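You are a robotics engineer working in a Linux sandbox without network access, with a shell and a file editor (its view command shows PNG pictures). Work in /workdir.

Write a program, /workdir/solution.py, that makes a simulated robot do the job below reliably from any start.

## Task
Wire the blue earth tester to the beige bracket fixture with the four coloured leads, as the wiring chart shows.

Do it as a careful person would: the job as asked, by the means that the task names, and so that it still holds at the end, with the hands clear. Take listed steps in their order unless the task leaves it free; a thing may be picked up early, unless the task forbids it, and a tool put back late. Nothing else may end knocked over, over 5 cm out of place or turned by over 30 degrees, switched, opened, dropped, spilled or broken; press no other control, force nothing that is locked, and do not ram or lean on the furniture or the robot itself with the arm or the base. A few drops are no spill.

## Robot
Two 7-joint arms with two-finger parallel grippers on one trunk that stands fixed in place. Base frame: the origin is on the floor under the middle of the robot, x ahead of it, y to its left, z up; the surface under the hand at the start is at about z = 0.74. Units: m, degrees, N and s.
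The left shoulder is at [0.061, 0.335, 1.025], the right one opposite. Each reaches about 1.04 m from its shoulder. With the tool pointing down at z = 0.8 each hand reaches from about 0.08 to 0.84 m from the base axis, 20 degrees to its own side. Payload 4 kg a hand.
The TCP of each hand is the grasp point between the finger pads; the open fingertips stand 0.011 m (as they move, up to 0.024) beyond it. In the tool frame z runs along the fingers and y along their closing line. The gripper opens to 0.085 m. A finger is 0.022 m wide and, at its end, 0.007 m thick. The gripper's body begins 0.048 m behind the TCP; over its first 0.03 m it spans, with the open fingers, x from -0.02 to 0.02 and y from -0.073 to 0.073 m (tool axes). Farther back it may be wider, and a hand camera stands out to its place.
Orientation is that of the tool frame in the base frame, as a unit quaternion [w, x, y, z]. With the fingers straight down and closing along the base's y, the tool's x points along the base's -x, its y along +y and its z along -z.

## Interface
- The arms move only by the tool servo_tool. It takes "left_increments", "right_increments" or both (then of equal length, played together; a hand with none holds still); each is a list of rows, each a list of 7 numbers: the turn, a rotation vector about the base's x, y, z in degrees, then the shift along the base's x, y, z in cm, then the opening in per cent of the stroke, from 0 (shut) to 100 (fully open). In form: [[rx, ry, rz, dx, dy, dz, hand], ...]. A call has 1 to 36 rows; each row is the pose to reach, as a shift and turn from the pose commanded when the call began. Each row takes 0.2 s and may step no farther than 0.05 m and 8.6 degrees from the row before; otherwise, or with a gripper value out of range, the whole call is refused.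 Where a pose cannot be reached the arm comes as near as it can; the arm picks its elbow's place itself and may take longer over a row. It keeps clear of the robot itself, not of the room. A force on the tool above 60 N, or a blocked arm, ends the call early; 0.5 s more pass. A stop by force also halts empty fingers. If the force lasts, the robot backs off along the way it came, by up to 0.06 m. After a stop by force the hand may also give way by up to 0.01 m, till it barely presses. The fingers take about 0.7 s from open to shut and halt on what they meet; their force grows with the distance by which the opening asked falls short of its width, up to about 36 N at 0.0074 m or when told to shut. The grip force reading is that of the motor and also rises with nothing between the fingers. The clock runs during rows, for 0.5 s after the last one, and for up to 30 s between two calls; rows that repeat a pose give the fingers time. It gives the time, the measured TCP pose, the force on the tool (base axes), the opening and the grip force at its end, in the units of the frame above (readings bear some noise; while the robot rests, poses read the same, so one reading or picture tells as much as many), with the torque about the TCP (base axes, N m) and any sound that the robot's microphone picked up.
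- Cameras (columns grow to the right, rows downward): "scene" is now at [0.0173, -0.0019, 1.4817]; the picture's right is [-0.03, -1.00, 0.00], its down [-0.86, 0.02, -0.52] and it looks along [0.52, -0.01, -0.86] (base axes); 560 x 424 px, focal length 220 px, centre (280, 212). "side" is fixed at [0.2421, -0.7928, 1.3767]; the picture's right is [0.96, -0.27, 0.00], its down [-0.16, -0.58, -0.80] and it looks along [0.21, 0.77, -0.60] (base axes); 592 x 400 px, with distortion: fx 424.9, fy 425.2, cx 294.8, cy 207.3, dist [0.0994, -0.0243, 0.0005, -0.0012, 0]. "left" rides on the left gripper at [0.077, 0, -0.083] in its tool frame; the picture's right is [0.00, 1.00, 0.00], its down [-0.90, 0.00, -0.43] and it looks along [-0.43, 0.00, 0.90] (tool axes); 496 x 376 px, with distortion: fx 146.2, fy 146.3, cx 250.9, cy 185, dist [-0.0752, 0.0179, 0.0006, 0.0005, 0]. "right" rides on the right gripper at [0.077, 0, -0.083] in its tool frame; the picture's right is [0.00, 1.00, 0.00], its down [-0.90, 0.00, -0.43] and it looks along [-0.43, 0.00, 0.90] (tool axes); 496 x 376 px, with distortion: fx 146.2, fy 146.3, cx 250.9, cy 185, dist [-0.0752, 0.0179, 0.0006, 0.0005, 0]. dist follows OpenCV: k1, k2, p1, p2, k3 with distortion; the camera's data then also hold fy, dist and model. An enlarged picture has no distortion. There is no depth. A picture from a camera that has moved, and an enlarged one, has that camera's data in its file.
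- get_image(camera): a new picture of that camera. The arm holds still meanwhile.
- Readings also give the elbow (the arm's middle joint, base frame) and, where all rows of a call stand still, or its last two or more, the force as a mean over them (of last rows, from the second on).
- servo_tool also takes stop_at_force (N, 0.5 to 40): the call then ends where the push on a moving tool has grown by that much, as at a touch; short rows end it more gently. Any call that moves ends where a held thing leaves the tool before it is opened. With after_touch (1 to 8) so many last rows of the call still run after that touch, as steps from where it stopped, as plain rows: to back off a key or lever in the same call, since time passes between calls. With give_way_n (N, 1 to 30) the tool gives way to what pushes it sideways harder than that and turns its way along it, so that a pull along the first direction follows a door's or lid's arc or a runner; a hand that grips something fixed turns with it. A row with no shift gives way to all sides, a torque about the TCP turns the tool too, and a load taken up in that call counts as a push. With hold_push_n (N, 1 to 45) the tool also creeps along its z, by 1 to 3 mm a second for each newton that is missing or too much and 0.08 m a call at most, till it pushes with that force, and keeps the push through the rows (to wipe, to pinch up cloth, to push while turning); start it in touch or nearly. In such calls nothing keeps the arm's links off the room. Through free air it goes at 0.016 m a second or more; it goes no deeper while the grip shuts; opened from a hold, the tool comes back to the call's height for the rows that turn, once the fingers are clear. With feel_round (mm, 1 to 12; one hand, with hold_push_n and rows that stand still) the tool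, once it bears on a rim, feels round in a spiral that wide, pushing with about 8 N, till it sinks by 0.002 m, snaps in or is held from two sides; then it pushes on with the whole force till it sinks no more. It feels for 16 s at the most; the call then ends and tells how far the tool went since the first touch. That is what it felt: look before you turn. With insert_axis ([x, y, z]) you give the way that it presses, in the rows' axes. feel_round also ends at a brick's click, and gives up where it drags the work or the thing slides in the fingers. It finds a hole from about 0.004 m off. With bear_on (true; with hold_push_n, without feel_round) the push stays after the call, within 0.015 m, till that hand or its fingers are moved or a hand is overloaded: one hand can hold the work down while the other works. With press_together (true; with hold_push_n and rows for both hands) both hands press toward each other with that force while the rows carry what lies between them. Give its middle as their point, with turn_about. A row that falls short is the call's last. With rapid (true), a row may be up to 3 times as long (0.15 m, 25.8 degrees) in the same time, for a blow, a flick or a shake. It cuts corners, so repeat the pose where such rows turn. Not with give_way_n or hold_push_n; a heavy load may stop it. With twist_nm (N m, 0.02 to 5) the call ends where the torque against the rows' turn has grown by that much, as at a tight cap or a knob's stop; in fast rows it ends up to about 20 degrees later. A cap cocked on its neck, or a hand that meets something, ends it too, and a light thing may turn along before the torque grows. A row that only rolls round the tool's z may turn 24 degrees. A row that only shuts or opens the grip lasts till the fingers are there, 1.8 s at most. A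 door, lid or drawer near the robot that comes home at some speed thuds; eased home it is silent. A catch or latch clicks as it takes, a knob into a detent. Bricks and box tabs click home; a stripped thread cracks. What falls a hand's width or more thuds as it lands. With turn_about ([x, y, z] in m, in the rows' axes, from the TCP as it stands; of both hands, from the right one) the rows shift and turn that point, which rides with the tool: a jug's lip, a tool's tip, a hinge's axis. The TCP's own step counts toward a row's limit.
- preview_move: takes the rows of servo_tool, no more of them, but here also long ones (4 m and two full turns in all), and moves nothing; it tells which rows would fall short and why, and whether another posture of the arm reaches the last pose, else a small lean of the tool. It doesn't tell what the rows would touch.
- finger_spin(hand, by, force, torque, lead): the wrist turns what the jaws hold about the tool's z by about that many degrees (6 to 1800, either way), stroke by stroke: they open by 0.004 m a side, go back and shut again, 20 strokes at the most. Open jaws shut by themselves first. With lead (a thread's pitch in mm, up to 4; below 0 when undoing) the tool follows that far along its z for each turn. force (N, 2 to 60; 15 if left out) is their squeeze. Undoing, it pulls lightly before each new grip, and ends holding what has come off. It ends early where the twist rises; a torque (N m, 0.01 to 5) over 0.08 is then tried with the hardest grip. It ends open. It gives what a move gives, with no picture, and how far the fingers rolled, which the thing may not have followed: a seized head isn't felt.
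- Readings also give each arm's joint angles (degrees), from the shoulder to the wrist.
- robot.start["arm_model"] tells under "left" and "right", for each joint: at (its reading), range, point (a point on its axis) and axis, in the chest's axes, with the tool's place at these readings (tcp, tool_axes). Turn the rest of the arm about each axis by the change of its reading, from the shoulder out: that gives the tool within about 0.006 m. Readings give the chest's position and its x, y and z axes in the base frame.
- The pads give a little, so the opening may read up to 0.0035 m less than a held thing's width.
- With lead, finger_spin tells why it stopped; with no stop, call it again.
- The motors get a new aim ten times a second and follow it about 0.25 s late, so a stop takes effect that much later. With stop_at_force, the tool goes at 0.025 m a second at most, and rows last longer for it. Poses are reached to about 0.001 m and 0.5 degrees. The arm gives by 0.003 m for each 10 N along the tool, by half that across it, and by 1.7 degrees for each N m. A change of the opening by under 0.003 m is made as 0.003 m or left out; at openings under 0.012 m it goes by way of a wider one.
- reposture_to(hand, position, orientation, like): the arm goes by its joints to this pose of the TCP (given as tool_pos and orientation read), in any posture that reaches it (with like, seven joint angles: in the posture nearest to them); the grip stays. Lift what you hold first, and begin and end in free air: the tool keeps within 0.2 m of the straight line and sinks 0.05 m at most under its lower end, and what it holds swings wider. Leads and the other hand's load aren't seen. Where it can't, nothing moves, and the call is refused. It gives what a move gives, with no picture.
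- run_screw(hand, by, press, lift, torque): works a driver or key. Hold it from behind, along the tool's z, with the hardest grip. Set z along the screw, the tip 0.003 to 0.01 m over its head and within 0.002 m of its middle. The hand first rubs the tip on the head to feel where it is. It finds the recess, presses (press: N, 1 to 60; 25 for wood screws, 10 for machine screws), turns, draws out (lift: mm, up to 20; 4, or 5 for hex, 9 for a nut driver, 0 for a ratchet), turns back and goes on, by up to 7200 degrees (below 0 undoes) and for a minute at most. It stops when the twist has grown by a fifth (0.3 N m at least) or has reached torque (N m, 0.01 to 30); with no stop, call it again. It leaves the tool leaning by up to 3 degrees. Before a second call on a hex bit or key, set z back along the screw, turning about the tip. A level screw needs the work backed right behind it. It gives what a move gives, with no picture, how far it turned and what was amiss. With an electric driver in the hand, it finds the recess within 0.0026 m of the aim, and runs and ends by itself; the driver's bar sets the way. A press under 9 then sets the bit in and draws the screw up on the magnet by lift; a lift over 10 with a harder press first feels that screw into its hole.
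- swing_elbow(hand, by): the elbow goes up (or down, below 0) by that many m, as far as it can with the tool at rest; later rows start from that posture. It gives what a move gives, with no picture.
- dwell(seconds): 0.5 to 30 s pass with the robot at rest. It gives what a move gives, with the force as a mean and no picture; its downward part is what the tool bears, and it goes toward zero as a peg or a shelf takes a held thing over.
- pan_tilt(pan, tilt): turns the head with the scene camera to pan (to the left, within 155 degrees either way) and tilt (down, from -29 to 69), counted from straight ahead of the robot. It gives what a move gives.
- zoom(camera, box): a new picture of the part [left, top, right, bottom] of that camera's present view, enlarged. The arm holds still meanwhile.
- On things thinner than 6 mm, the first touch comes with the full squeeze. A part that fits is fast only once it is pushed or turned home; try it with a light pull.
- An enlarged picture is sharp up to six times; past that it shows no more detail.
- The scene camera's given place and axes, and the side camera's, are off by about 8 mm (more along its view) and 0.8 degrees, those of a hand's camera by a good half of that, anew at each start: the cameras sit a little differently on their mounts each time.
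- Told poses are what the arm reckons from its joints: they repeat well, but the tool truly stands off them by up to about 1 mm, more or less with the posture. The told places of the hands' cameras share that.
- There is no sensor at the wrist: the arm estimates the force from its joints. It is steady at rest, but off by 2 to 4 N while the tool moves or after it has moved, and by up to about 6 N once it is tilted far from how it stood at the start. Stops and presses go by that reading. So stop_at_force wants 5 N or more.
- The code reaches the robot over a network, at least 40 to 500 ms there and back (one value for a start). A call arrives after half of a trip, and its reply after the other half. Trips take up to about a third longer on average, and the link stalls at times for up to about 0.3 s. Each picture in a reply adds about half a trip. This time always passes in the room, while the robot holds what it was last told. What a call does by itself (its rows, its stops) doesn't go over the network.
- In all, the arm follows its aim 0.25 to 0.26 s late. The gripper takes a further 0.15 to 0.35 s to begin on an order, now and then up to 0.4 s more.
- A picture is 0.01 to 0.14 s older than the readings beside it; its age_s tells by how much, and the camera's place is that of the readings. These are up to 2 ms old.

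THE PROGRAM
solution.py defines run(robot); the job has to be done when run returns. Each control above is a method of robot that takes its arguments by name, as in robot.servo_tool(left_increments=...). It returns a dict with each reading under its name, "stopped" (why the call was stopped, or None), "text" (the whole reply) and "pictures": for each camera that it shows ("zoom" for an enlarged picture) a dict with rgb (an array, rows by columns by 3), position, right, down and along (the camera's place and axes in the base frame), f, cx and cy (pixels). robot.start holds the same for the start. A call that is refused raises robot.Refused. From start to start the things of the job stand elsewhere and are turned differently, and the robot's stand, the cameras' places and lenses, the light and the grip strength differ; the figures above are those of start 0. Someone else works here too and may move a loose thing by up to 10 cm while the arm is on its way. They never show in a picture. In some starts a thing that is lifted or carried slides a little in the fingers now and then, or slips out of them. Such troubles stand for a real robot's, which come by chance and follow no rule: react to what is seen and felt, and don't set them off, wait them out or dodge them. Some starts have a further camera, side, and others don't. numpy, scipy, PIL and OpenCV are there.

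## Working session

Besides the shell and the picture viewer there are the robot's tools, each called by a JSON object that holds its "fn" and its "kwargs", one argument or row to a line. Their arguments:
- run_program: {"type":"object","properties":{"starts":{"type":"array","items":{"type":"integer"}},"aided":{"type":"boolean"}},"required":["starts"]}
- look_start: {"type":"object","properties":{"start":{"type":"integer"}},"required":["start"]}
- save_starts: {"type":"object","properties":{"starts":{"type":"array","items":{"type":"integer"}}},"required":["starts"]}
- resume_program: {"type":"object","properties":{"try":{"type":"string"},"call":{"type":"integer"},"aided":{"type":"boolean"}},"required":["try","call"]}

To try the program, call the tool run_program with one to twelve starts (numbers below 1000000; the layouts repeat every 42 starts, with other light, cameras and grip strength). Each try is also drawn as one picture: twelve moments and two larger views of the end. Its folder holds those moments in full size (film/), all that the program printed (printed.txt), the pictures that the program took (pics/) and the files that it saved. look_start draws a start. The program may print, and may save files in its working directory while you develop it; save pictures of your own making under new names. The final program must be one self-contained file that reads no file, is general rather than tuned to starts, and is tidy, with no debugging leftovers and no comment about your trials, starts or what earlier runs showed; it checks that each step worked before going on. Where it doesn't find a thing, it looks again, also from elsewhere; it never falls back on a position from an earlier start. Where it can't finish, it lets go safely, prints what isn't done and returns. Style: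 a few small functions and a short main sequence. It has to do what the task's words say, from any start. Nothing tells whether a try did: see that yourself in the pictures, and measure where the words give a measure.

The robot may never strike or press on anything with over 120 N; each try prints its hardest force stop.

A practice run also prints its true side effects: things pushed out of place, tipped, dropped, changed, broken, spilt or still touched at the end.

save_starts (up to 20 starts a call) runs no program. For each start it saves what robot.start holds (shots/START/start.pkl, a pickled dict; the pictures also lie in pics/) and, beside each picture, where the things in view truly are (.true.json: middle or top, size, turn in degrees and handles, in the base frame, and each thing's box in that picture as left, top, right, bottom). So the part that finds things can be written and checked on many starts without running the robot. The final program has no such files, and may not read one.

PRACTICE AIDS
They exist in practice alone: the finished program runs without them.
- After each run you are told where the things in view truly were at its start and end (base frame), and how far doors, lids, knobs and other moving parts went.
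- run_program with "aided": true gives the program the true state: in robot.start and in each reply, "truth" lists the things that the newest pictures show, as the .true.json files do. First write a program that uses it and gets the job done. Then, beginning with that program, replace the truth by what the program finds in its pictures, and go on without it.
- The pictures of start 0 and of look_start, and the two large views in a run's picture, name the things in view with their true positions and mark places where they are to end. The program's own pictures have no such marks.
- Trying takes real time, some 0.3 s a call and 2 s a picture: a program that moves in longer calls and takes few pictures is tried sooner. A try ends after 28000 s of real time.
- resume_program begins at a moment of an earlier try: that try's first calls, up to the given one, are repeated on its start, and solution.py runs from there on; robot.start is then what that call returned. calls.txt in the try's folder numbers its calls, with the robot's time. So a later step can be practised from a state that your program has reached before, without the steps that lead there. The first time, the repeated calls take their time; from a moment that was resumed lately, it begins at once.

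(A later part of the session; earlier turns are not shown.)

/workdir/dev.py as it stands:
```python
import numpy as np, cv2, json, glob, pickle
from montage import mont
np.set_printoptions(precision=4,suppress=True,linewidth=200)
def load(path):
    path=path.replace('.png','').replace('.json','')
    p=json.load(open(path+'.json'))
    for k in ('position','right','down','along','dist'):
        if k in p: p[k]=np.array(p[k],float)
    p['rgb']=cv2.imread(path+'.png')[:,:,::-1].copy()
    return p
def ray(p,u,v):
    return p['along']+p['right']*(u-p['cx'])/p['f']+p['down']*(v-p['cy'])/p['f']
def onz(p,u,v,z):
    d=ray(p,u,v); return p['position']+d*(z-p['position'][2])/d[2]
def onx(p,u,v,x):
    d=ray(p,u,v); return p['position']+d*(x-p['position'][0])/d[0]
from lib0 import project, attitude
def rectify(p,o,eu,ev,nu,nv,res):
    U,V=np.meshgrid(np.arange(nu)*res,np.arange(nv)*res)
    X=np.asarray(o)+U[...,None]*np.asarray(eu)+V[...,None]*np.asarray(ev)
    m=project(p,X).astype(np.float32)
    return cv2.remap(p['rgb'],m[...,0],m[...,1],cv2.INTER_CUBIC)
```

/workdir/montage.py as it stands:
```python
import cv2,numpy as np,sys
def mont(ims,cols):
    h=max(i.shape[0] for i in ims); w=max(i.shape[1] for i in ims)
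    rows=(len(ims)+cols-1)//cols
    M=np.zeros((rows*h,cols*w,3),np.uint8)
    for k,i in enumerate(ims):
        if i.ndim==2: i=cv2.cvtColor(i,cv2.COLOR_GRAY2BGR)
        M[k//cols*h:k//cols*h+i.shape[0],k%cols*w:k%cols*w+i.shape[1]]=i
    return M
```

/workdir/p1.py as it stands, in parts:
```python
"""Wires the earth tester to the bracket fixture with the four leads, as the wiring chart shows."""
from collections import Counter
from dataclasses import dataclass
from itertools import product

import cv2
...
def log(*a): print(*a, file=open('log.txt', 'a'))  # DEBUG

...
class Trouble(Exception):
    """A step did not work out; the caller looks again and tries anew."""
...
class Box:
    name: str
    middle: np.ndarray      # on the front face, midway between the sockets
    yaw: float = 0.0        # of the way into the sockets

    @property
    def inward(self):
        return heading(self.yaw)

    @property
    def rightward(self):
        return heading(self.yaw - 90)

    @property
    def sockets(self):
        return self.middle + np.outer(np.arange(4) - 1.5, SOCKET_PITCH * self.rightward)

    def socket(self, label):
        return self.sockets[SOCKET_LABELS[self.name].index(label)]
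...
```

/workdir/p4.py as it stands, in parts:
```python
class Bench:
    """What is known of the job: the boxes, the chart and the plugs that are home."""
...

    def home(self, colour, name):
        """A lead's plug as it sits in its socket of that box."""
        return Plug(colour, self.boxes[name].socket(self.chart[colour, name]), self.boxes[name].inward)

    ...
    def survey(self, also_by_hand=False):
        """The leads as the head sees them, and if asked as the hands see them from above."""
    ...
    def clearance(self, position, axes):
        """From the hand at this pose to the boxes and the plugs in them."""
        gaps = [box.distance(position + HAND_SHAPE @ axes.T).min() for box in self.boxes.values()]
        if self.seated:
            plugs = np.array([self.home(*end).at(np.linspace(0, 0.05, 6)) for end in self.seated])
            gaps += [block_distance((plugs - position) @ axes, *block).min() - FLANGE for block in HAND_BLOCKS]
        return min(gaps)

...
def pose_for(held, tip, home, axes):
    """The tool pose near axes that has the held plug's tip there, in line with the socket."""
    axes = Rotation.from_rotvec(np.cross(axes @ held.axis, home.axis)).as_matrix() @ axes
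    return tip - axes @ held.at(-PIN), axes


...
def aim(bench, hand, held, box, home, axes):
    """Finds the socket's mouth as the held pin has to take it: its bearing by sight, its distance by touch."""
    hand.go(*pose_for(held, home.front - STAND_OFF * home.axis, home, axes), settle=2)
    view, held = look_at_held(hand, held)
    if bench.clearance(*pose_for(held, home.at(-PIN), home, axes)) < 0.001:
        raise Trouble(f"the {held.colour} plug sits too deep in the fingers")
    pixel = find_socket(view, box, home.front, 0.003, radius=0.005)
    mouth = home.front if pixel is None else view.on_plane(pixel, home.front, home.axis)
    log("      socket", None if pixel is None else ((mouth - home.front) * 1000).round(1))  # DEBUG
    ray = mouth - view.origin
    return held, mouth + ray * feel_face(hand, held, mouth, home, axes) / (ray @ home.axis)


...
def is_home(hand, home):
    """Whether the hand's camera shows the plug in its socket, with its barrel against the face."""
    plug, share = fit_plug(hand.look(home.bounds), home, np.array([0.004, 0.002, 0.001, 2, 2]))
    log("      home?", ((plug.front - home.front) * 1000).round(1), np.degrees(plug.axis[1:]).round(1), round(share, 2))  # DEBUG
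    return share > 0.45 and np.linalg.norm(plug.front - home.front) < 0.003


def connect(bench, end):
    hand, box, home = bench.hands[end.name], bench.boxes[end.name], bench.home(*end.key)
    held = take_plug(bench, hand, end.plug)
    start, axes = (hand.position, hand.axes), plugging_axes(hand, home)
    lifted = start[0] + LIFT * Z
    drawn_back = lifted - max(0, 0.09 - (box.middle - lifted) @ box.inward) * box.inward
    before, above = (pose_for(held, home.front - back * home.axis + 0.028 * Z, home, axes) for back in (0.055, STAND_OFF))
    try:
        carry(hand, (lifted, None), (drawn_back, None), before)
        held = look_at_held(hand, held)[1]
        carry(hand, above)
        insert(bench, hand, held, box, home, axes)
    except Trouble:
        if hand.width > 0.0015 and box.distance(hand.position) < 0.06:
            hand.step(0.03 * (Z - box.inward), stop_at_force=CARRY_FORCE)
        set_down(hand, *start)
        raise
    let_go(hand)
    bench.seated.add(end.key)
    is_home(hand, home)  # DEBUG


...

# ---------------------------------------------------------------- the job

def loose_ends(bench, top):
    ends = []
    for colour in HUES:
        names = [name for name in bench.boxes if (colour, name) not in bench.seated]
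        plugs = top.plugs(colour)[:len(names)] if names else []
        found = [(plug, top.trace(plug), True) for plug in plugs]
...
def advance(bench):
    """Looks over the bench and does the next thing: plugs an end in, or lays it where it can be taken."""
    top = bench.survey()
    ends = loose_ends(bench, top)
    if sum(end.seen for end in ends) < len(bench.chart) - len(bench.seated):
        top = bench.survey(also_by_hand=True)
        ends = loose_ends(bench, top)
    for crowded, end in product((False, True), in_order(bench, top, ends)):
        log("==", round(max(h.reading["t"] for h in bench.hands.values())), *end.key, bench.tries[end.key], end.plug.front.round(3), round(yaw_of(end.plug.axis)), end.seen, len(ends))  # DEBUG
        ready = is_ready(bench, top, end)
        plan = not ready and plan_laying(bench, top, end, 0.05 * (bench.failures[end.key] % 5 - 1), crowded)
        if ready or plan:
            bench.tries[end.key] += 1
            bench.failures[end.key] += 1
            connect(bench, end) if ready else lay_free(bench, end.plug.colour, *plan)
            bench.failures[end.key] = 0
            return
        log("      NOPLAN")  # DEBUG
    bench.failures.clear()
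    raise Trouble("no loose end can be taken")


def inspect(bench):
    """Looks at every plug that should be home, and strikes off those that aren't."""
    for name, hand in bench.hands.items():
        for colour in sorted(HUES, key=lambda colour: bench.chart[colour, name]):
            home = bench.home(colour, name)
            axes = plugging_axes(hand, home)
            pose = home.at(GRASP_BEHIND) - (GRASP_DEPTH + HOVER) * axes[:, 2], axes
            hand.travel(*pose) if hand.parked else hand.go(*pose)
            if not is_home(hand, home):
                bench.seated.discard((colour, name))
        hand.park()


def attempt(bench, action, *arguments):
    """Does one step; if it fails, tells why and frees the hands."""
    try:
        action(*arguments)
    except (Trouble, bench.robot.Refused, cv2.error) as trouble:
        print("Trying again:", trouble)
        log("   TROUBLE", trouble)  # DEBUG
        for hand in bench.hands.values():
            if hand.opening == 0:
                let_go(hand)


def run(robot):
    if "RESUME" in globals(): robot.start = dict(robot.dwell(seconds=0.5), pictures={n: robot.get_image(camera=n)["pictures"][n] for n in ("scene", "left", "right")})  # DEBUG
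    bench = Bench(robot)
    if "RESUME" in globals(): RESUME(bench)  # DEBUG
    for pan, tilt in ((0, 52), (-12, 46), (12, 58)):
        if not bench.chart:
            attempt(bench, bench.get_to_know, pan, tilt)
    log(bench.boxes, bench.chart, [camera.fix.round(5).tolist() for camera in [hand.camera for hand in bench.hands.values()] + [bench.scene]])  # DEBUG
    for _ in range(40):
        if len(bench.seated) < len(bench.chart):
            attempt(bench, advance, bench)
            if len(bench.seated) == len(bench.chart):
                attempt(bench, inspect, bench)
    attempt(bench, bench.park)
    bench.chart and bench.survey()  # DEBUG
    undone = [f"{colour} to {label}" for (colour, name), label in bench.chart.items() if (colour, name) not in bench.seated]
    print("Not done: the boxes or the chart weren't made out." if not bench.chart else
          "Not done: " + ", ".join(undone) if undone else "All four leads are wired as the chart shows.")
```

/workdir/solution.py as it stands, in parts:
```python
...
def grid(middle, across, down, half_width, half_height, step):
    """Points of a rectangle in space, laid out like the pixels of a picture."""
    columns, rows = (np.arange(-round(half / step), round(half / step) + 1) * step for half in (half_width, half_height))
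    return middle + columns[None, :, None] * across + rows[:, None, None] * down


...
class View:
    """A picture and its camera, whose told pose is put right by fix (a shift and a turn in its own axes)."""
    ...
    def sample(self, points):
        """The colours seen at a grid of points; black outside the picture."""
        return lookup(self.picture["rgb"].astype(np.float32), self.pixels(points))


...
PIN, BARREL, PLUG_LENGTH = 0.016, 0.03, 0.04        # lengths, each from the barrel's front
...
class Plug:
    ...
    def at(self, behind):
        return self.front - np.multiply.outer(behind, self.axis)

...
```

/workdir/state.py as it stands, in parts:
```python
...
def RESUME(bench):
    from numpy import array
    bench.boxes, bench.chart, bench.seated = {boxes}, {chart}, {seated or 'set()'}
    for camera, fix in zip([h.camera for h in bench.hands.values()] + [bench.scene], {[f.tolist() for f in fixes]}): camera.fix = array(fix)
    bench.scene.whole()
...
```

```bash
cd /workdir; mkdir -p old/021; cp p?.py solution.py old/021/; python3 - <<'E'
s=open('p4.py').read()
def rep(a,b):
    global s
    assert s.count(a)==1,a
    s=s.replace(a,b)
rep("if bench.clearance(*pose_for(held, home.at(-PIN), home, axes)) < 0.001:","if bench.clearance(*pose_for(held, home.at(-PIN), home, axes)) <= 0:")
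rep("    return share > 0.45 and np.linalg.norm(plug.front - home.front) < 0.003\n",
    "    gap = home.front - plug.front\n    return share > 0.45 and gap @ home.axis < 0.0025 and np.linalg.norm(gap) < 0.005\n")
rep("""    bench.seated.add(end.key)
    is_home(hand, home)  # DEBUG
""","""    if not is_home(hand, home):
        raise Trouble(f"the {home.colour} plug didn't stay in its socket")
    bench.seated.add(end.key)
""")
rep("""    def home(self, colour, name):
""","""    @property
    def undone(self):
        return [key for key in self.chart if key not in self.seated]

    def home(self, colour, name):
""")
rep("< len(bench.chart) - len(bench.seated):","< len(bench.undone):")
rep("except (Trouble, bench.robot.Refused, cv2.error) as trouble:","except (Trouble, bench.robot.Refused, cv2.error, ValueError) as trouble:")
i=s.index("def run(robot):")
s=s[:i]+'''def report(bench):
    if not bench.chart:
        return "Not done: the boxes or the chart weren't made out."
    if bench.undone:
        return "Not done: " + ", ".join(f"{colour} to {bench.chart[colour, name]}" for colour, name in bench.undone)
    return "All four leads are wired as the chart shows."


def run(robot):
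    if "RESUME" in globals(): robot.start = dict(robot.dwell(seconds=0.5), pictures={n: robot.get_image(camera=n)["pictures"][n] for n in ("scene", "left", "right")})  # DEBUG
    bench = Bench(robot)
    if "RESUME" in globals(): RESUME(bench)  # DEBUG
    for pan, tilt in HEAD_POSES:
        if not bench.chart:
            attempt(bench, bench.get_to_know, pan, tilt)
    log(bench.boxes, bench.chart, [camera.fix.round(5).tolist() for camera in [hand.camera for hand in bench.hands.values()] + [bench.scene]])  # DEBUG
    for _ in range(MOST_STEPS):
        if bench.undone:
            attempt(bench, advance, bench)
            if not bench.undone:
                attempt(bench, inspect, bench)
    attempt(bench, bench.park)
    bench.chart and bench.survey()  # DEBUG
    print(report(bench))
'''
rep("""# ---------------------------------------------------------------- the job

""","""# ---------------------------------------------------------------- the job

HEAD_POSES = [(0, 52), (-12, 46), (12, 58)]     # pan and tilt from which the boxes are looked for, in turn
MOST_STEPS = 40


""")
open('p4.py','w').write(s)
s=open('p1.py').read()
rep('''"""Wires the earth tester to the bracket fixture with the four leads, as the wiring chart shows."""''',
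'''"""Wires the earth tester to the bracket fixture with the four leads, as the wiring chart shows.

The head finds the boxes and reads the chart, and each hand measures the sockets of its own box. Then, end by end,
a plug is laid free if need be, taken by its barrel, aimed by sight and touch, and pushed in till it snaps.
"""''')
open('p1.py','w').write(s)
E
cat build.sh; ./build.sh final; grep -n "log(\|RESUME\|DEBUG" solution.py; python3 -m pyflakes solution.py 2>&1 | head; python3 - <<'E'
import ast,re,collections
src=open('/workdir/solution.py').read(); t=ast.parse(src)
names=[n.name for n in ast.walk(t) if isinstance(n,(ast.FunctionDef,ast.ClassDef))]
for n in t.body:
    if isinstance(n,ast.Assign):
        names+=[x.id for tg in n.targets for x in ast.walk(tg) if isinstance(x,ast.Name)]
    if isinstance(n,(ast.Import,ast.ImportFrom)): names+=[a.asname or a.name for a in n.names]
print('unused',[n for n in names if len(re.findall(r'\b'+n+r'\b',src))<2])
print('longest',sorted([(n.end_lineno-n.lineno+1,n.name) for n in ast.walk(t) if isinstance(n,ast.FunctionDef)])[-6:], max(map(len,src.split('\n'))))
E
sed -n 1,28p solution.py
```

```text
#!/bin/bash
cd /workdir
cat p1.py p2.py p3.py p4.py > solution.py
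if [ "$1" = final ]; then sed -i '/# DEBUG$/d' solution.py; fi
python3 -c "import solution" && wc -l solution.py
1041 solution.py
python3.13: No module named pyflakes
unused ['run']
longest [(18, 'plugs'), (19, '__init__'), (19, 'push_home'), (21, 'connect'), (21, 'plan_laying'), (31, 'fit_plug')] 156
"""Wires the earth tester to the bracket fixture with the four leads, as the wiring chart shows.

The head finds the boxes and reads the chart, and each hand measures the sockets of its own box. Then, end by end,
a plug is laid free if need be, taken by its barrel, aimed by sight and touch, and pushed in till it snaps.
"""
from collections import Counter
from dataclasses import dataclass
from itertools import product

import cv2
import numpy as np
from scipy.optimize import least_squares, linear_sum_assignment
from scipy.spatial.transform import Rotation

X, Y, Z = np.eye(3)

# The bench and the two boxes (m).
TABLE_Z = 0.74
BENCH_FRONT, BENCH_HALF_WIDTH = 0.335, 0.58     # from the boxes' faces, and from their middle
BOX_HALF_WIDTH, BOX_DEPTH = 0.11, 0.17
BOX_HEIGHT = {"tester": 0.122, "fixture": 0.095}
SOCKET_Z, SOCKET_PITCH = TABLE_Z + 0.045, 0.052
SOCKET_LABELS = {"tester": "ABCD", "fixture": "1234"}
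HUES = {"red": 0, "yellow": 46, "green": 130, "blue": 217}


class Trouble(Exception):
    """A step did not work out; the caller looks again and tries anew."""
```

{"fn": "save_starts", "kwargs": {
  "starts": [100,101,102,103,104,105,106,107,108,109,110,111,112,113,114,115,116,117,118,119]
}}

```text
shots/100: start.pkl, pics/000_scene.true.json, pics/000_right.true.json, pics/000_left.true.json, pics/000_side.true.json
shots/101: start.pkl, pics/000_scene.true.json, pics/000_right.true.json, pics/000_left.true.json, pics/000_side.true.json
shots/102: start.pkl, pics/000_scene.true.json, pics/000_right.true.json, pics/000_left.true.json, pics/000_side.true.json
shots/103: start.pkl, pics/000_scene.true.json, pics/000_right.true.json, pics/000_left.true.json, pics/000_side.true.json
shots/104: start.pkl, pics/000_scene.true.json, pics/000_right.true.json, pics/000_left.true.json, pics/000_side.true.json
shots/105: start.pkl, pics/000_scene.true.json, pics/000_right.true.json, pics/000_left.true.json, pics/000_side.true.json
shots/106: start.pkl, pics/000_scene.true.json, pics/000_right.true.json, pics/000_left.true.json, pics/000_side.true.json
shots/107: start.pkl, pics/000_scene.true.json, pics/000_right.true.json, pics/000_left.true.json, pics/000_side.true.json
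shots/108: start.pkl, pics/000_scene.true.json, pics/000_right.true.json, pics/000_left.true.json, pics/000_side.true.json
shots/109: start.pkl, pics/000_scene.true.json, pics/000_right.true.json, pics/000_left.true.json, pics/000_side.true.json
shots/110: start.pkl, pics/000_scene.true.json, pics/000_right.true.json, pics/000_left.true.json, pics/000_side.true.json
shots/111: start.pkl, pics/000_scene.true.json, pics/000_right.true.json, pics/000_left.true.json, pics/000_side.true.json
shots/112: start.pkl, pics/000_scene.true.json, pics/000_right.true.json, pics/000_left.true.json, pics/000_side.true.json
shots/113: start.pkl, pics/000_scene.true.json, pics/000_right.true.json, pics/000_left.true.json, pics/000_side.true.json
shots/114: start.pkl, pics/000_scene.true.json, pics/000_right.true.json, pics/000_left.true.json, pics/000_side.true.json
shots/115: start.pkl, pics/000_scene.true.json, pics/000_right.true.json, pics/000_left.true.json, pics/000_side.true.json
shots/116: start.pkl, pics/000_scene.true.json, pics/000_right.true.json, pics/000_left.true.json, pics/000_side.true.json
shots/117: start.pkl, pics/000_scene.true.json, pics/000_right.true.json, pics/000_left.true.json, pics/000_side.true.json
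shots/118: start.pkl, pics/000_scene.true.json, pics/000_right.true.json, pics/000_left.true.json, pics/000_side.true.json
shots/119: start.pkl, pics/000_scene.true.json, pics/000_right.true.json, pics/000_left.true.json, pics/000_side.true.json
```

{"fn": "save_starts", "kwargs": {
  "starts": [120,121,122,123,124,125,126,127,128,129,130,131,132,133,134,135,136,137,138,139]
}}

```text
shots/120: start.pkl, pics/000_scene.true.json, pics/000_right.true.json, pics/000_left.true.json, pics/000_side.true.json
shots/121: start.pkl, pics/000_scene.true.json, pics/000_right.true.json, pics/000_left.true.json, pics/000_side.true.json
shots/122: start.pkl, pics/000_scene.true.json, pics/000_right.true.json, pics/000_left.true.json, pics/000_side.true.json
shots/123: start.pkl, pics/000_scene.true.json, pics/000_right.true.json, pics/000_left.true.json, pics/000_side.true.json
shots/124: start.pkl, pics/000_scene.true.json, pics/000_right.true.json, pics/000_left.true.json, pics/000_side.true.json
shots/125: start.pkl, pics/000_scene.true.json, pics/000_right.true.json, pics/000_left.true.json, pics/000_side.true.json
shots/126: start.pkl, pics/000_scene.true.json, pics/000_right.true.json, pics/000_left.true.json, pics/000_side.true.json
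shots/127: start.pkl, pics/000_scene.true.json, pics/000_right.true.json, pics/000_left.true.json, pics/000_side.true.json
shots/128: start.pkl, pics/000_scene.true.json, pics/000_right.true.json, pics/000_left.true.json, pics/000_side.true.json
shots/129: start.pkl, pics/000_scene.true.json, pics/000_right.true.json, pics/000_left.true.json, pics/000_side.true.json
shots/130: start.pkl, pics/000_scene.true.json, pics/000_right.true.json, pics/000_left.true.json, pics/000_side.true.json
shots/131: start.pkl, pics/000_scene.true.json, pics/000_right.true.json, pics/000_left.true.json, pics/000_side.true.json
shots/132: start.pkl, pics/000_scene.true.json, pics/000_right.true.json, pics/000_left.true.json, pics/000_side.true.json
shots/133: start.pkl, pics/000_scene.true.json, pics/000_right.true.json, pics/000_left.true.json, pics/000_side.true.json
shots/134: start.pkl, pics/000_scene.true.json, pics/000_right.true.json, pics/000_left.true.json, pics/000_side.true.json
shots/135: start.pkl, pics/000_scene.true.json, pics/000_right.true.json, pics/000_left.true.json, pics/000_side.true.json
shots/136: start.pkl, pics/000_scene.true.json, pics/000_right.true.json, pics/000_left.true.json, pics/000_side.true.json
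shots/137: start.pkl, pics/000_scene.true.json, pics/000_right.true.json, pics/000_left.true.json, pics/000_side.true.json
shots/138: start.pkl, pics/000_scene.true.json, pics/000_right.true.json, pics/000_left.true.json, pics/000_side.true.json
shots/139: start.pkl, pics/000_scene.true.json, pics/000_right.true.json, pics/000_left.true.json, pics/000_side.true.json
```

{"fn": "save_starts", "kwargs": {
  "starts": [140,141,142,143,144,145,146,147,148,149,150,151,152,153,154,155,156,157,158,159]
}}

```text
shots/140: start.pkl, pics/000_scene.true.json, pics/000_right.true.json, pics/000_left.true.json, pics/000_side.true.json
shots/141: start.pkl, pics/000_scene.true.json, pics/000_right.true.json, pics/000_left.true.json, pics/000_side.true.json
shots/142: start.pkl, pics/000_scene.true.json, pics/000_right.true.json, pics/000_left.true.json, pics/000_side.true.json
shots/143: start.pkl, pics/000_scene.true.json, pics/000_right.true.json, pics/000_left.true.json, pics/000_side.true.json
shots/144: start.pkl, pics/000_scene.true.json, pics/000_right.true.json, pics/000_left.true.json, pics/000_side.true.json
shots/145: start.pkl, pics/000_scene.true.json, pics/000_right.true.json, pics/000_left.true.json, pics/000_side.true.json
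shots/146: start.pkl, pics/000_scene.true.json, pics/000_right.true.json, pics/000_left.true.json, pics/000_side.true.json
shots/147: start.pkl, pics/000_scene.true.json, pics/000_right.true.json, pics/000_left.true.json, pics/000_side.true.json
shots/148: start.pkl, pics/000_scene.true.json, pics/000_right.true.json, pics/000_left.true.json, pics/000_side.true.json
shots/149: start.pkl, pics/000_scene.true.json, pics/000_right.true.json, pics/000_left.true.json, pics/000_side.true.json
shots/150: start.pkl, pics/000_scene.true.json, pics/000_right.true.json, pics/000_left.true.json, pics/000_side.true.json
shots/151: start.pkl, pics/000_scene.true.json, pics/000_right.true.json, pics/000_left.true.json, pics/000_side.true.json
shots/152: start.pkl, pics/000_scene.true.json, pics/000_right.true.json, pics/000_left.true.json, pics/000_side.true.json
shots/153: start.pkl, pics/000_scene.true.json, pics/000_right.true.json, pics/000_left.true.json, pics/000_side.true.json
shots/154: start.pkl, pics/000_scene.true.json, pics/000_right.true.json, pics/000_left.true.json, pics/000_side.true.json
shots/155: start.pkl, pics/000_scene.true.json, pics/000_right.true.json, pics/000_left.true.json, pics/000_side.true.json
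shots/156: start.pkl, pics/000_scene.true.json, pics/000_right.true.json, pics/000_left.true.json, pics/000_side.true.json
shots/157: start.pkl, pics/000_scene.true.json, pics/000_right.true.json, pics/000_left.true.json, pics/000_side.true.json
shots/158: start.pkl, pics/000_scene.true.json, pics/000_right.true.json, pics/000_left.true.json, pics/000_side.true.json
shots/159: start.pkl, pics/000_scene.true.json, pics/000_right.true.json, pics/000_left.true.json, pics/000_side.true.json
```

```bash
cd /workdir
cat > t12.py <<'E'
import solution as S, numpy as np, cv2, json
from dev import load
rows=[]
for s in list(range(42))+list(range(100,160)):
    r=[s]
    for cam in ('scene','left','right'):
        p=load(f'shots/{s}/pics/000_{cam}'); im=p['rgb'].astype(np.float32)
        T=json.load(open(f'shots/{s}/pics/000_scene.true.json'))['things']
        v=S.View(p)
        pts=S.grid(np.array([0.45,-0.05,S.TABLE_Z]),S.Y,S.X,0.3,0.07,0.005); c=v.sample(pts).reshape(-1,3); c=c[c.min(1)>0]
        c=c[(c.max(1)-c.min(1))<60]
        g=np.percentile(c,70,axis=0) if len(c)>50 else np.full(3,np.nan)
        gray=im.mean(2); noise=np.median(np.abs(cv2.Laplacian(gray,cv2.CV_32F)))
        e1=np.percentile(np.abs(cv2.Sobel(gray,cv2.CV_32F,1,0)),99.5); e2=np.percentile(np.abs(cv2.Sobel(cv2.GaussianBlur(gray,(0,0),2),cv2.CV_32F,1,0)),99.5)
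        r+=[g.mean(),100*(g[0]-g[2])/g.mean(),100*(g[1]-(g[0]+g[2])/2)/g.mean(),noise,e1/e2]
    rows.append(r)
R=np.array(rows); names=[c+'_'+k for c in ('scene','left','right') for k in ('bright','r-b','g','noise','sharp')]
old=R[R[:,0]<42]; new=R[R[:,0]>=100]
for k,n in enumerate(names,1):
    ok=new[~np.isnan(new[:,k])]; o=ok[np.argsort(ok[:,k])]
    print(f'{n:14s} run so far {np.nanmin(old[:,k]):6.1f}..{np.nanmax(old[:,k]):6.1f} | low',[(int(a[0]),round(float(a[k]),1)) for a in o[:2]],'high',[(int(a[0]),round(float(a[k]),1)) for a in o[-2:]])
E
python3 t12.py
```

```text
scene_bright   run so far  118.1.. 180.1 | low [(158, 108.0), (101, 115.3)] high [(147, 196.2), (135, 246.9)]
scene_r-b      run so far   -7.6..  21.0 | low [(130, -14.9), (101, -12.2)] high [(112, 13.2), (151, 20.5)]
scene_g        run so far   -2.6..   5.5 | low [(146, -1.6), (151, -1.4)] high [(158, 4.4), (117, 4.9)]
scene_noise    run so far    2.0..   6.3 | low [(114, 2.0), (116, 2.0)] high [(149, 6.3), (123, 6.3)]
scene_sharp    run so far    2.4..   4.0 | low [(103, 2.4), (157, 2.4)] high [(123, 3.9), (129, 4.0)]
left_bright    run so far  125.2.. 215.5 | low [(136, 124.6), (118, 134.5)] high [(137, 213.4), (149, 217.0)]
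left_r-b       run so far  -12.0..  17.0 | low [(137, -10.3), (118, -8.6)] high [(124, 9.8), (148, 18.3)]
left_g         run so far   -0.7..   4.0 | low [(145, -2.7), (148, -1.1)] high [(121, 3.6), (152, 3.7)]
left_noise     run so far    1.7..   5.7 | low [(126, 2.0), (159, 2.0)] high [(148, 5.3), (134, 5.3)]
left_sharp     run so far    1.7..   2.9 | low [(148, 1.7), (101, 1.8)] high [(116, 2.7), (111, 3.0)]
right_bright   run so far  125.9.. 191.3 | low [(158, 124.3), (143, 126.3)] high [(123, 212.7), (147, 215.4)]
right_r-b      run so far   -9.7..  13.5 | low [(122, -13.7), (110, -8.3)] high [(114, 17.1), (148, 19.8)]
right_g        run so far   -1.4..   4.9 | low [(118, -1.4), (145, -1.2)] high [(156, 4.5), (140, 5.1)]
right_noise    run so far    1.7..   5.3 | low [(158, 1.7), (110, 1.7)] high [(104, 5.7), (147, 5.7)]
right_sharp    run so far    1.7..   2.9 | low [(121, 1.8), (131, 1.8)] high [(152, 2.8), (113, 2.8)]
```

{"fn": "run_program", "kwargs": {
  "starts": [135,147,158,101,130,151,148,149,123,122,137,104]
}}

```text
start 135: the program ran to its end; ended at 722 s after 367 calls; force stops 0; side effects: none; picture: runs/025_start135/film.png
truly, at the start (base frame, m): red test lead middle [0.462, -0.062, 0.743]; red plug middle [0.475, 0.191, 0.746], turned -19.0 degrees; red plug middle [0.484, -0.316, 0.746], turned -159.0 degrees; yellow test lead middle [0.603, 0.072, 0.742]; yellow plug middle [0.603, 0.376, 0.746], turned -17.0 degrees; yellow plug middle [0.639, -0.231, 0.746], turned -157.0 degrees; green test lead middle [0.392, 0.016, 0.743]; green plug middle [0.405, 0.22, 0.746], turned -19.0 degrees; green plug middle [0.416, -0.187, 0.746], turned -158.0 degrees; blue test lead middle [0.528, 0.043, 0.743]; blue plug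 middle [0.57, 0.294, 0.746], turned -25.0 degrees; blue plug middle [0.523, -0.212, 0.746], turned -165.0 degrees
truly, at the end (base frame, m): red test lead middle [0.595, 0.002, 0.772]; red plug middle [0.673, 0.203, 0.785], turned -90.0 degrees; red plug middle [0.673, -0.199, 0.785], turned -90.0 degrees; yellow test lead middle [0.567, -0.076, 0.757]; yellow plug middle [0.673, 0.151, 0.785], turned -90.0 degrees; yellow plug middle [0.672, -0.303, 0.785], turned -90.0 degrees; green test lead middle [0.58, -0.025, 0.768]; green plug middle [0.673, 0.099, 0.785], turned -90.0 degrees; green plug middle [0.673, -0.147, 0.785], turned -90.0 degrees; blue test lead middle [0.56, -0.097, 0.757]; blue plug middle [0.673, 0.047, 0.785], turned -90.0 degrees; blue plug middle [0.673, -0.251, 0.785], turned -90.0 degrees; ring gauge middle [0.425, -0.84, 0.751], turned -90.0 degrees; thick pin gauge middle [0.42, -0.91, 0.762], turned -90.0 degrees
All four leads are wired as the chart shows.

start 147: the program ran to its end; ended at 634 s after 383 calls; force stops 0; side effects: none; picture: runs/025_start147/film.png
truly, at the start (base frame, m): red test lead middle [0.362, -0.043, 0.743]; red plug middle [0.379, 0.21, 0.746], turned -20.0 degrees; red plug middle [0.381, -0.297, 0.746], turned -160.0 degrees; yellow test lead middle [0.536, -0.039, 0.742]; yellow plug middle [0.607, 0.256, 0.746], turned -30.0 degrees; yellow plug middle [0.501, -0.342, 0.746], turned -170.0 degrees; green test lead middle [0.309, -0.109, 0.743]; green plug middle [0.326, 0.094, 0.746], turned -19.0 degrees; green plug middle [0.33, -0.313, 0.746], turned -159.0 degrees; blue test lead middle [0.473, -0.201, 0.743]; blue plug middle [0.527, 0.048, 0.746], turned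 -28.0 degrees; blue plug middle [0.457, -0.455, 0.746], turned -168.0 degrees
truly, at the end (base frame, m): red test lead middle [0.495, -0.048, 0.771]; red plug middle [0.573, 0.153, 0.785], turned -90.0 degrees; red plug middle [0.573, -0.249, 0.785], turned -91.0 degrees; yellow test lead middle [0.47, -0.124, 0.756]; yellow plug middle [0.573, 0.101, 0.785], turned -90.0 degrees; yellow plug middle [0.573, -0.353, 0.785], turned -90.0 degrees; green test lead middle [0.48, -0.074, 0.768]; green plug middle [0.573, 0.049, 0.785], turned -90.0 degrees; green plug middle [0.573, -0.197, 0.785], turned -90.0 degrees; blue test lead middle [0.459, -0.153, 0.758]; blue plug middle [0.573, -0.003, 0.785], turned -90.0 degrees; blue plug middle [0.573, -0.301, 0.785], turned -90.0 degrees; ring gauge middle [0.325, -0.89, 0.751], turned -90.0 degrees; thick pin gauge middle [0.32, -0.96, 0.762], turned -90.0 degrees; piercing punch middle [0.485, 0.856, 0.768], turned -90.0 degrees; piercing punch middle [0.485, 0.904, 0.768], turned -90.0 degrees
All four leads are wired as the chart shows.

start 158: the program ran to its end; ended at 685 s after 403 calls; force stops 0; side effects: none; picture: runs/025_start158/film.png
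truly, at the start (base frame, m): red test lead middle [0.306, -0.242, 0.743]; red plug middle [0.328, 0.011, 0.746], turned -21.0 degrees; red plug middle [0.319, -0.496, 0.746], turned -161.0 degrees; yellow test lead middle [0.402, -0.121, 0.742]; yellow plug middle [0.396, 0.183, 0.746], turned -16.0 degrees; yellow plug middle [0.443, -0.423, 0.746], turned -156.0 degrees; green test lead middle [0.24, -0.203, 0.743]; green plug middle [0.255, 0.0, 0.746], turned -19.0 degrees; green plug middle [0.261, -0.407, 0.746], turned -159.0 degrees; blue test lead middle [0.496, -0.301, 0.743]; blue plug middle [0.493, -0.047, 0.746], turned -15.0 degrees; blue plug middle [0.536, -0.553, 0.746], turned -155.0 degrees
truly, at the end (base frame, m): red test lead middle [0.444, -0.147, 0.771]; red plug middle [0.523, 0.053, 0.785], turned -90.0 degrees; red plug middle [0.523, -0.349, 0.785], turned -90.0 degrees; yellow test lead middle [0.415, -0.223, 0.757]; yellow plug middle [0.523, 0.001, 0.785], turned -90.0 degrees; yellow plug middle [0.523, -0.453, 0.785], turned -90.0 degrees; green test lead middle [0.43, -0.174, 0.768]; green plug middle [0.523, -0.051, 0.785], turned -90.0 degrees; green plug middle [0.523, -0.297, 0.785], turned -90.0 degrees; blue test lead middle [0.413, -0.265, 0.759]; blue plug middle [0.523, -0.103, 0.785], turned -90.0 degrees; blue plug middle [0.523, -0.401, 0.785], turned -90.0 degrees; piercing punch middle [0.435, 0.756, 0.768], turned -90.0 degrees; piercing punch middle [0.435, 0.804, 0.768], turned -90.0 degrees; ring gauge middle [0.275, -0.99, 0.751], turned -90.0 degrees
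All four leads are wired as the chart shows.

start 101: the program ran to its end; ended at 666 s after 359 calls; force stops 0; side effects: none; picture: runs/025_start101/film.png
truly, at the start (base frame, m): red test lead middle [0.448, -0.078, 0.743]; red plug middle [0.453, 0.176, 0.746], turned -17.0 degrees; red plug middle [0.478, -0.331, 0.746], turned -157.0 degrees; yellow test lead middle [0.606, -0.141, 0.742]; yellow plug middle [0.636, 0.162, 0.746], turned -22.0 degrees; yellow plug middle [0.612, -0.445, 0.746], turned -162.0 degrees; green test lead middle [0.401, -0.233, 0.743]; green plug middle [0.403, -0.029, 0.746], turned -15.0 degrees; green plug middle [0.437, -0.435, 0.746], turned -155.0 degrees; blue test lead middle [0.498, -0.09, 0.743]; blue plug middle [0.505, 0.164, 0.746], turned -17.0 degrees; blue plug middle [0.53, -0.343, 0.746], turned -157.0 degrees
truly, at the end (base frame, m): red test lead middle [0.595, -0.098, 0.771]; red plug middle [0.673, 0.103, 0.785], turned -90.0 degrees; red plug middle [0.673, -0.299, 0.785], turned -90.0 degrees; yellow test lead middle [0.567, -0.176, 0.757]; yellow plug middle [0.673, 0.051, 0.785], turned -90.0 degrees; yellow plug middle [0.673, -0.403, 0.785], turned -90.0 degrees; green test lead middle [0.58, -0.125, 0.768]; green plug middle [0.673, -0.001, 0.785], turned -90.0 degrees; green plug middle [0.673, -0.247, 0.785], turned -90.0 degrees; blue test lead middle [0.561, -0.197, 0.757]; blue plug middle [0.673, -0.053, 0.785], turned -90.0 degrees; blue plug middle [0.673, -0.351, 0.785], turned -90.0 degrees
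All four leads are wired as the chart shows.

start 130: the program ran to its end; ended at 758 s after 409 calls; force stops 0; side effects: none; picture: runs/025_start130/film.png
truly, at the start (base frame, m): red test lead middle [0.386, -0.187, 0.743]; red plug middle [0.433, 0.063, 0.746], turned -27.0 degrees; red plug middle [0.375, -0.441, 0.746], turned -167.0 degrees; yellow test lead middle [0.574, -0.232, 0.742]; yellow plug middle [0.566, 0.072, 0.746], turned -15.0 degrees; yellow plug middle [0.619, -0.533, 0.746], turned -155.0 degrees; green test lead middle [0.345, -0.059, 0.743]; green plug middle [0.384, 0.142, 0.746], turned -26.0 degrees; green plug middle [0.344, -0.264, 0.746], turned -166.0 degrees; blue test lead middle [0.512, -0.208, 0.743]; blue plug middle [0.495, 0.046, 0.746], turned -12.0 degrees; blue plug middle [0.567, -0.457, 0.746], turned -152.0 degrees
truly, at the end (base frame, m): red test lead middle [0.545, -0.098, 0.771]; red plug middle [0.623, 0.103, 0.785], turned -90.0 degrees; red plug middle [0.623, -0.299, 0.785], turned -90.0 degrees; yellow test lead middle [0.518, -0.174, 0.757]; yellow plug middle [0.623, 0.051, 0.785], turned -90.0 degrees; yellow plug middle [0.623, -0.403, 0.785], turned -90.0 degrees; green test lead middle [0.53, -0.125, 0.768]; green plug middle [0.623, -0.001, 0.785], turned -90.0 degrees; green plug middle [0.623, -0.247, 0.785], turned -90.0 degrees; blue test lead middle [0.51, -0.2, 0.757]; blue plug middle [0.623, -0.053, 0.785], turned -90.0 degrees; blue plug middle [0.623, -0.351, 0.785], turned -90.0 degrees; ring gauge middle [0.375, -0.94, 0.751], turned -90.0 degrees; piercing punch middle [0.535, 0.806, 0.768], turned -90.0 degrees
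All four leads are wired as the chart shows.

start 151: the program ran to its end; ended at 748 s after 403 calls; force stops 0; side effects: none; picture: runs/025_start151/film.png
truly, at the start (base frame, m): red test lead middle [0.501, -0.015, 0.743]; red plug middle [0.503, 0.239, 0.746], turned -17.0 degrees; red plug middle [0.534, -0.268, 0.746], turned -156.0 degrees; yellow test lead middle [0.702, 0.016, 0.742]; yellow plug middle [0.74, 0.318, 0.746], turned -24.0 degrees; yellow plug middle [0.7, -0.289, 0.746], turned -164.0 degrees; green test lead middle [0.443, -0.108, 0.743]; green plug middle [0.445, 0.096, 0.746], turned -16.0 degrees; green plug middle [0.477, -0.31, 0.746], turned -155.0 degrees; blue test lead middle [0.645, -0.019, 0.743]; blue plug middle [0.674, 0.234, 0.746], turned -22.0 degrees; blue plug middle [0.654, -0.273, 0.746], turned -162.0 degrees
truly, at the end (base frame, m): red test lead middle [0.643, 0.002, 0.769]; red plug middle [0.723, 0.203, 0.785], turned -89.0 degrees; red plug middle [0.723, -0.199, 0.785], turned -90.0 degrees; yellow test lead middle [0.622, -0.078, 0.762]; yellow plug middle [0.723, 0.151, 0.785], turned -90.0 degrees; yellow plug middle [0.723, -0.303, 0.785], turned -90.0 degrees; green test lead middle [0.63, -0.025, 0.769]; green plug middle [0.723, 0.099, 0.785], turned -90.0 degrees; green plug middle [0.723, -0.147, 0.785], turned -90.0 degrees; blue test lead middle [0.61, -0.103, 0.756]; blue plug middle [0.723, 0.047, 0.785], turned -90.0 degrees; blue plug middle [0.723, -0.251, 0.785], turned -90.0 degrees; ring gauge middle [0.475, -0.84, 0.751], turned -90.0 degrees
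All four leads are wired as the chart shows.

start 148: the program ran to its end; ended at 770 s after 444 calls; force stops 0; side effects: none; picture: runs/025_start148/film.png
truly, at the start (base frame, m): red test lead middle [0.253, 0.022, 0.743]; red plug middle [0.242, 0.276, 0.746], turned -15.0 degrees; red plug middle [0.299, -0.229, 0.746], turned -154.0 degrees; yellow test lead middle [0.454, -0.025, 0.742]; yellow plug middle [0.472, 0.276, 0.746], turned -25.0 degrees; yellow plug middle [0.435, -0.33, 0.746], turned 179.0 degrees; green test lead middle [0.258, -0.115, 0.744]; green plug middle [0.339, 0.056, 0.746], turned -59.0 degrees; green plug middle [0.278, -0.315, 0.746], turned -156.0 degrees; blue test lead middle [0.438, -0.159, 0.743]; blue plug middle [0.52, 0.083, 0.746], turned -29.0 degrees; blue plug middle [0.401, -0.408, 0.746], turned -168.0 degrees
truly, at the end (base frame, m): red test lead middle [0.444, -0.048, 0.771]; red plug middle [0.523, 0.153, 0.785], turned -90.0 degrees; red plug middle [0.523, -0.249, 0.785], turned -90.0 degrees; yellow test lead middle [0.419, -0.124, 0.756]; yellow plug middle [0.523, 0.101, 0.785], turned -90.0 degrees; yellow plug middle [0.523, -0.353, 0.785], turned -90.0 degrees; green test lead middle [0.43, -0.076, 0.769]; green plug middle [0.523, 0.049, 0.785], turned -90.0 degrees; green plug middle [0.523, -0.197, 0.785], turned -90.0 degrees; blue test lead middle [0.41, -0.149, 0.757]; blue plug middle [0.523, -0.003, 0.785], turned -90.0 degrees; blue plug middle [0.523, -0.301, 0.785], turned -90.0 degrees; ring gauge middle [0.275, -0.89, 0.751], turned -90.0 degrees; piercing punch middle [0.435, 0.856, 0.768], turned -90.0 degrees; piercing punch middle [0.435, 0.904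, 0.768], turned -90.0 degrees
All four leads are wired as the chart shows.

start 149: the program ran to its end; ended at 651 s after 395 calls; force stops 0; side effects: none; picture: runs/025_start149/film.png
truly, at the start (base frame, m): red test lead middle [0.466, -0.116, 0.743]; red plug middle [0.482, 0.138, 0.746], turned -20.0 degrees; red plug middle [0.486, -0.37, 0.746], turned -160.0 degrees; yellow test lead middle [0.569, -0.196, 0.743]; yellow plug middle [0.641, 0.102, 0.746], turned -25.0 degrees; yellow plug middle [0.529, -0.497, 0.746], turned -171.0 degrees; green test lead middle [0.373, -0.174, 0.743]; green plug middle [0.389, 0.03, 0.746], turned -19.0 degrees; green plug middle [0.393, -0.378, 0.746], turned -159.0 degrees; blue test lead middle [0.618, -0.042, 0.742]; blue plug middle [0.625, 0.202, 0.746], turned -27.0 degrees; blue plug middle [0.637, -0.292, 0.746], turned -164.0 degrees
truly, at the end (base frame, m): red test lead middle [0.593, -0.098, 0.769]; red plug middle [0.673, 0.103, 0.785], turned -89.0 degrees; red plug middle [0.673, -0.299, 0.785], turned -90.0 degrees; yellow test lead middle [0.571, -0.178, 0.762]; yellow plug middle [0.673, 0.051, 0.785], turned -90.0 degrees; yellow plug middle [0.673, -0.403, 0.785], turned -90.0 degrees; green test lead middle [0.58, -0.124, 0.769]; green plug middle [0.673, -0.001, 0.785], turned -90.0 degrees; green plug middle [0.673, -0.247, 0.785], turned -90.0 degrees; blue test lead middle [0.56, -0.203, 0.756]; blue plug middle [0.673, -0.053, 0.785], turned -90.0 degrees; blue plug middle [0.673, -0.351, 0.785], turned -90.0 degrees
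All four leads are wired as the chart shows.

start 123: the program ran to its end; ended at 828 s after 394 calls; force stops 0; side effects: none; picture: runs/025_start123/film.png
truly, at the start (base frame, m): red test lead middle [0.337, -0.179, 0.743]; red plug middle [0.378, 0.072, 0.746], turned -25.0 degrees; red plug middle [0.334, -0.434, 0.746], turned -163.0 degrees; yellow test lead middle [0.506, -0.017, 0.742]; yellow plug middle [0.512, 0.287, 0.746], turned -18.0 degrees; yellow plug middle [0.537, -0.32, 0.746], turned -158.0 degrees; green test lead middle [0.339, -0.108, 0.744]; green plug middle [0.328, 0.089, 0.746], turned -19.0 degrees; green plug middle [0.451, -0.26, 0.747], turned -111.0 degrees; blue test lead middle [0.406, -0.091, 0.743]; blue plug middle [0.425, 0.163, 0.746], turned -20.0 degrees; blue plug middle [0.424, -0.345, 0.746], turned -160.0 degrees
truly, at the end (base frame, m): red test lead middle [0.494, -0.098, 0.773]; red plug middle [0.573, 0.103, 0.785], turned -90.0 degrees; red plug middle [0.573, -0.299, 0.785], turned -90.0 degrees; yellow test lead middle [0.47, -0.173, 0.756]; yellow plug middle [0.573, 0.051, 0.785], turned -90.0 degrees; yellow plug middle [0.573, -0.403, 0.785], turned -90.0 degrees; green test lead middle [0.481, -0.125, 0.765]; green plug middle [0.573, -0.001, 0.785], turned -90.0 degrees; green plug middle [0.573, -0.247, 0.785], turned -90.0 degrees; blue test lead middle [0.46, -0.199, 0.757]; blue plug middle [0.573, -0.053, 0.785], turned -90.0 degrees; blue plug middle [0.573, -0.351, 0.785], turned -90.0 degrees; piercing punch middle [0.485, 0.806, 0.768], turned -90.0 degrees; ring gauge middle [0.325, -0.94, 0.751], turned -90.0 degrees; piercing punch middle [0.485,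 0.854, 0.768], turned -90.0 degrees
All four leads are wired as the chart shows.

start 122: the program ran to its end; ended at 583 s after 357 calls; force stops 0; side effects: none; picture: runs/025_start122/film.png
truly, at the start (base frame, m): red test lead middle [0.516, -0.104, 0.743]; red plug middle [0.532, 0.15, 0.746], turned -20.0 degrees; red plug middle [0.536, -0.358, 0.746], turned -160.0 degrees; yellow test lead middle [0.613, -0.097, 0.742]; yellow plug middle [0.649, 0.205, 0.746], turned -23.0 degrees; yellow plug middle [0.613, -0.401, 0.746], turned -163.0 degrees; green test lead middle [0.437, 0.022, 0.743]; green plug middle [0.466, 0.224, 0.746], turned -23.0 degrees; green plug middle [0.445, -0.183, 0.746], turned -163.0 degrees; blue test lead middle [0.598, 0.061, 0.743]; blue plug middle [0.649, 0.311, 0.746], turned -27.0 degrees; blue plug middle [0.584, -0.193, 0.746], turned -167.0 degrees
truly, at the end (base frame, m): red test lead middle [0.644, 0.003, 0.771]; red plug middle [0.723, 0.203, 0.785], turned -90.0 degrees; red plug middle [0.723, -0.199, 0.785], turned -90.0 degrees; yellow test lead middle [0.618, -0.077, 0.757]; yellow plug middle [0.723, 0.151, 0.785], turned -90.0 degrees; yellow plug middle [0.723, -0.303, 0.785], turned -90.0 degrees; green test lead middle [0.63, -0.025, 0.768]; green plug middle [0.723, 0.099, 0.785], turned -90.0 degrees; green plug middle [0.723, -0.147, 0.785], turned -90.0 degrees; blue test lead middle [0.611, -0.097, 0.757]; blue plug middle [0.723, 0.047, 0.785], turned -90.0 degrees; blue plug middle [0.723, -0.251, 0.785], turned -90.0 degrees; ring gauge middle [0.475, -0.84, 0.751], turned -90.0 degrees
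All four leads are wired as the chart shows.

start 137: the program ran to its end; ended at 765 s after 387 calls; force stops 0; side effects: none; picture: runs/025_start137/film.png
truly, at the start (base frame, m): red test lead middle [0.417, -0.223, 0.743]; red plug middle [0.425, 0.031, 0.746], turned -18.0 degrees; red plug middle [0.443, -0.476, 0.746], turned -158.0 degrees; yellow test lead middle [0.564, -0.199, 0.742]; yellow plug middle [0.581, 0.105, 0.746], turned -20.0 degrees; yellow plug middle [0.585, -0.503, 0.746], turned -160.0 degrees; green test lead middle [0.324, -0.111, 0.743]; green plug middle [0.342, 0.093, 0.746], turned -20.0 degrees; green plug middle [0.344, -0.315, 0.746], turned -160.0 degrees; blue test lead middle [0.454, -0.029, 0.742]; blue plug middle [0.449, 0.225, 0.746], turned -17.0 degrees; blue plug middle [0.477, -0.282, 0.746], turned -157.0 degrees
truly, at the end (base frame, m): red test lead middle [0.544, -0.098, 0.772]; red plug middle [0.623, 0.103, 0.785], turned -90.0 degrees; red plug middle [0.623, -0.299, 0.785], turned -90.0 degrees; yellow test lead middle [0.517, -0.176, 0.757]; yellow plug middle [0.623, 0.051, 0.785], turned -90.0 degrees; yellow plug middle [0.623, -0.403, 0.785], turned -90.0 degrees; green test lead middle [0.53, -0.125, 0.768]; green plug middle [0.623, -0.001, 0.785], turned -90.0 degrees; green plug middle [0.623, -0.247, 0.785], turned -90.0 degrees; blue test lead middle [0.51, -0.197, 0.758]; blue plug middle [0.623, -0.053, 0.785], turned -90.0 degrees; blue plug middle [0.623, -0.351, 0.785], turned -90.0 degrees; ring gauge middle [0.375, -0.94, 0.751], turned -90.0 degrees; piercing punch middle [0.535, 0.806, 0.768], turned -90.0 degrees
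All four leads are wired as the chart shows.

start 104: the program ran to its end; ended at 675 s after 371 calls; force stops 0; side effects: none; picture: runs/025_start104/film.png
truly, at the start (base frame, m): red test lead middle [0.437, -0.12, 0.743]; red plug middle [0.432, 0.135, 0.746], turned -14.0 degrees; red plug middle [0.477, -0.371, 0.746], turned -155.0 degrees; yellow test lead middle [0.584, -0.1, 0.743]; yellow plug middle [0.586, 0.202, 0.746], turned -18.0 degrees; yellow plug middle [0.616, -0.403, 0.746], turned -163.0 degrees; green test lead middle [0.387, -0.165, 0.743]; green plug middle [0.408, 0.038, 0.746], turned -20.0 degrees; green plug middle [0.401, -0.37, 0.746], turned -161.0 degrees; blue test lead middle [0.573, -0.296, 0.743]; blue plug middle [0.643, -0.051, 0.746], turned -29.0 degrees; blue plug middle [0.537, -0.548, 0.746], turned -171.0 degrees
truly, at the end (base frame, m): red test lead middle [0.595, -0.148, 0.771]; red plug middle [0.673, 0.053, 0.785], turned -90.0 degrees; red plug middle [0.673, -0.349, 0.785], turned -90.0 degrees; yellow test lead middle [0.566, -0.224, 0.758]; yellow plug middle [0.673, 0.001, 0.785], turned -90.0 degrees; yellow plug middle [0.673, -0.453, 0.785], turned -90.0 degrees; green test lead middle [0.58, -0.175, 0.768]; green plug middle [0.673, -0.051, 0.785], turned -90.0 degrees; green plug middle [0.673, -0.297, 0.785], turned -90.0 degrees; blue test lead middle [0.562, -0.261, 0.759]; blue plug middle [0.673, -0.103, 0.785], turned -90.0 degrees; blue plug middle [0.673, -0.401, 0.785], turned -90.0 degrees
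All four leads are wired as the chart shows.
```

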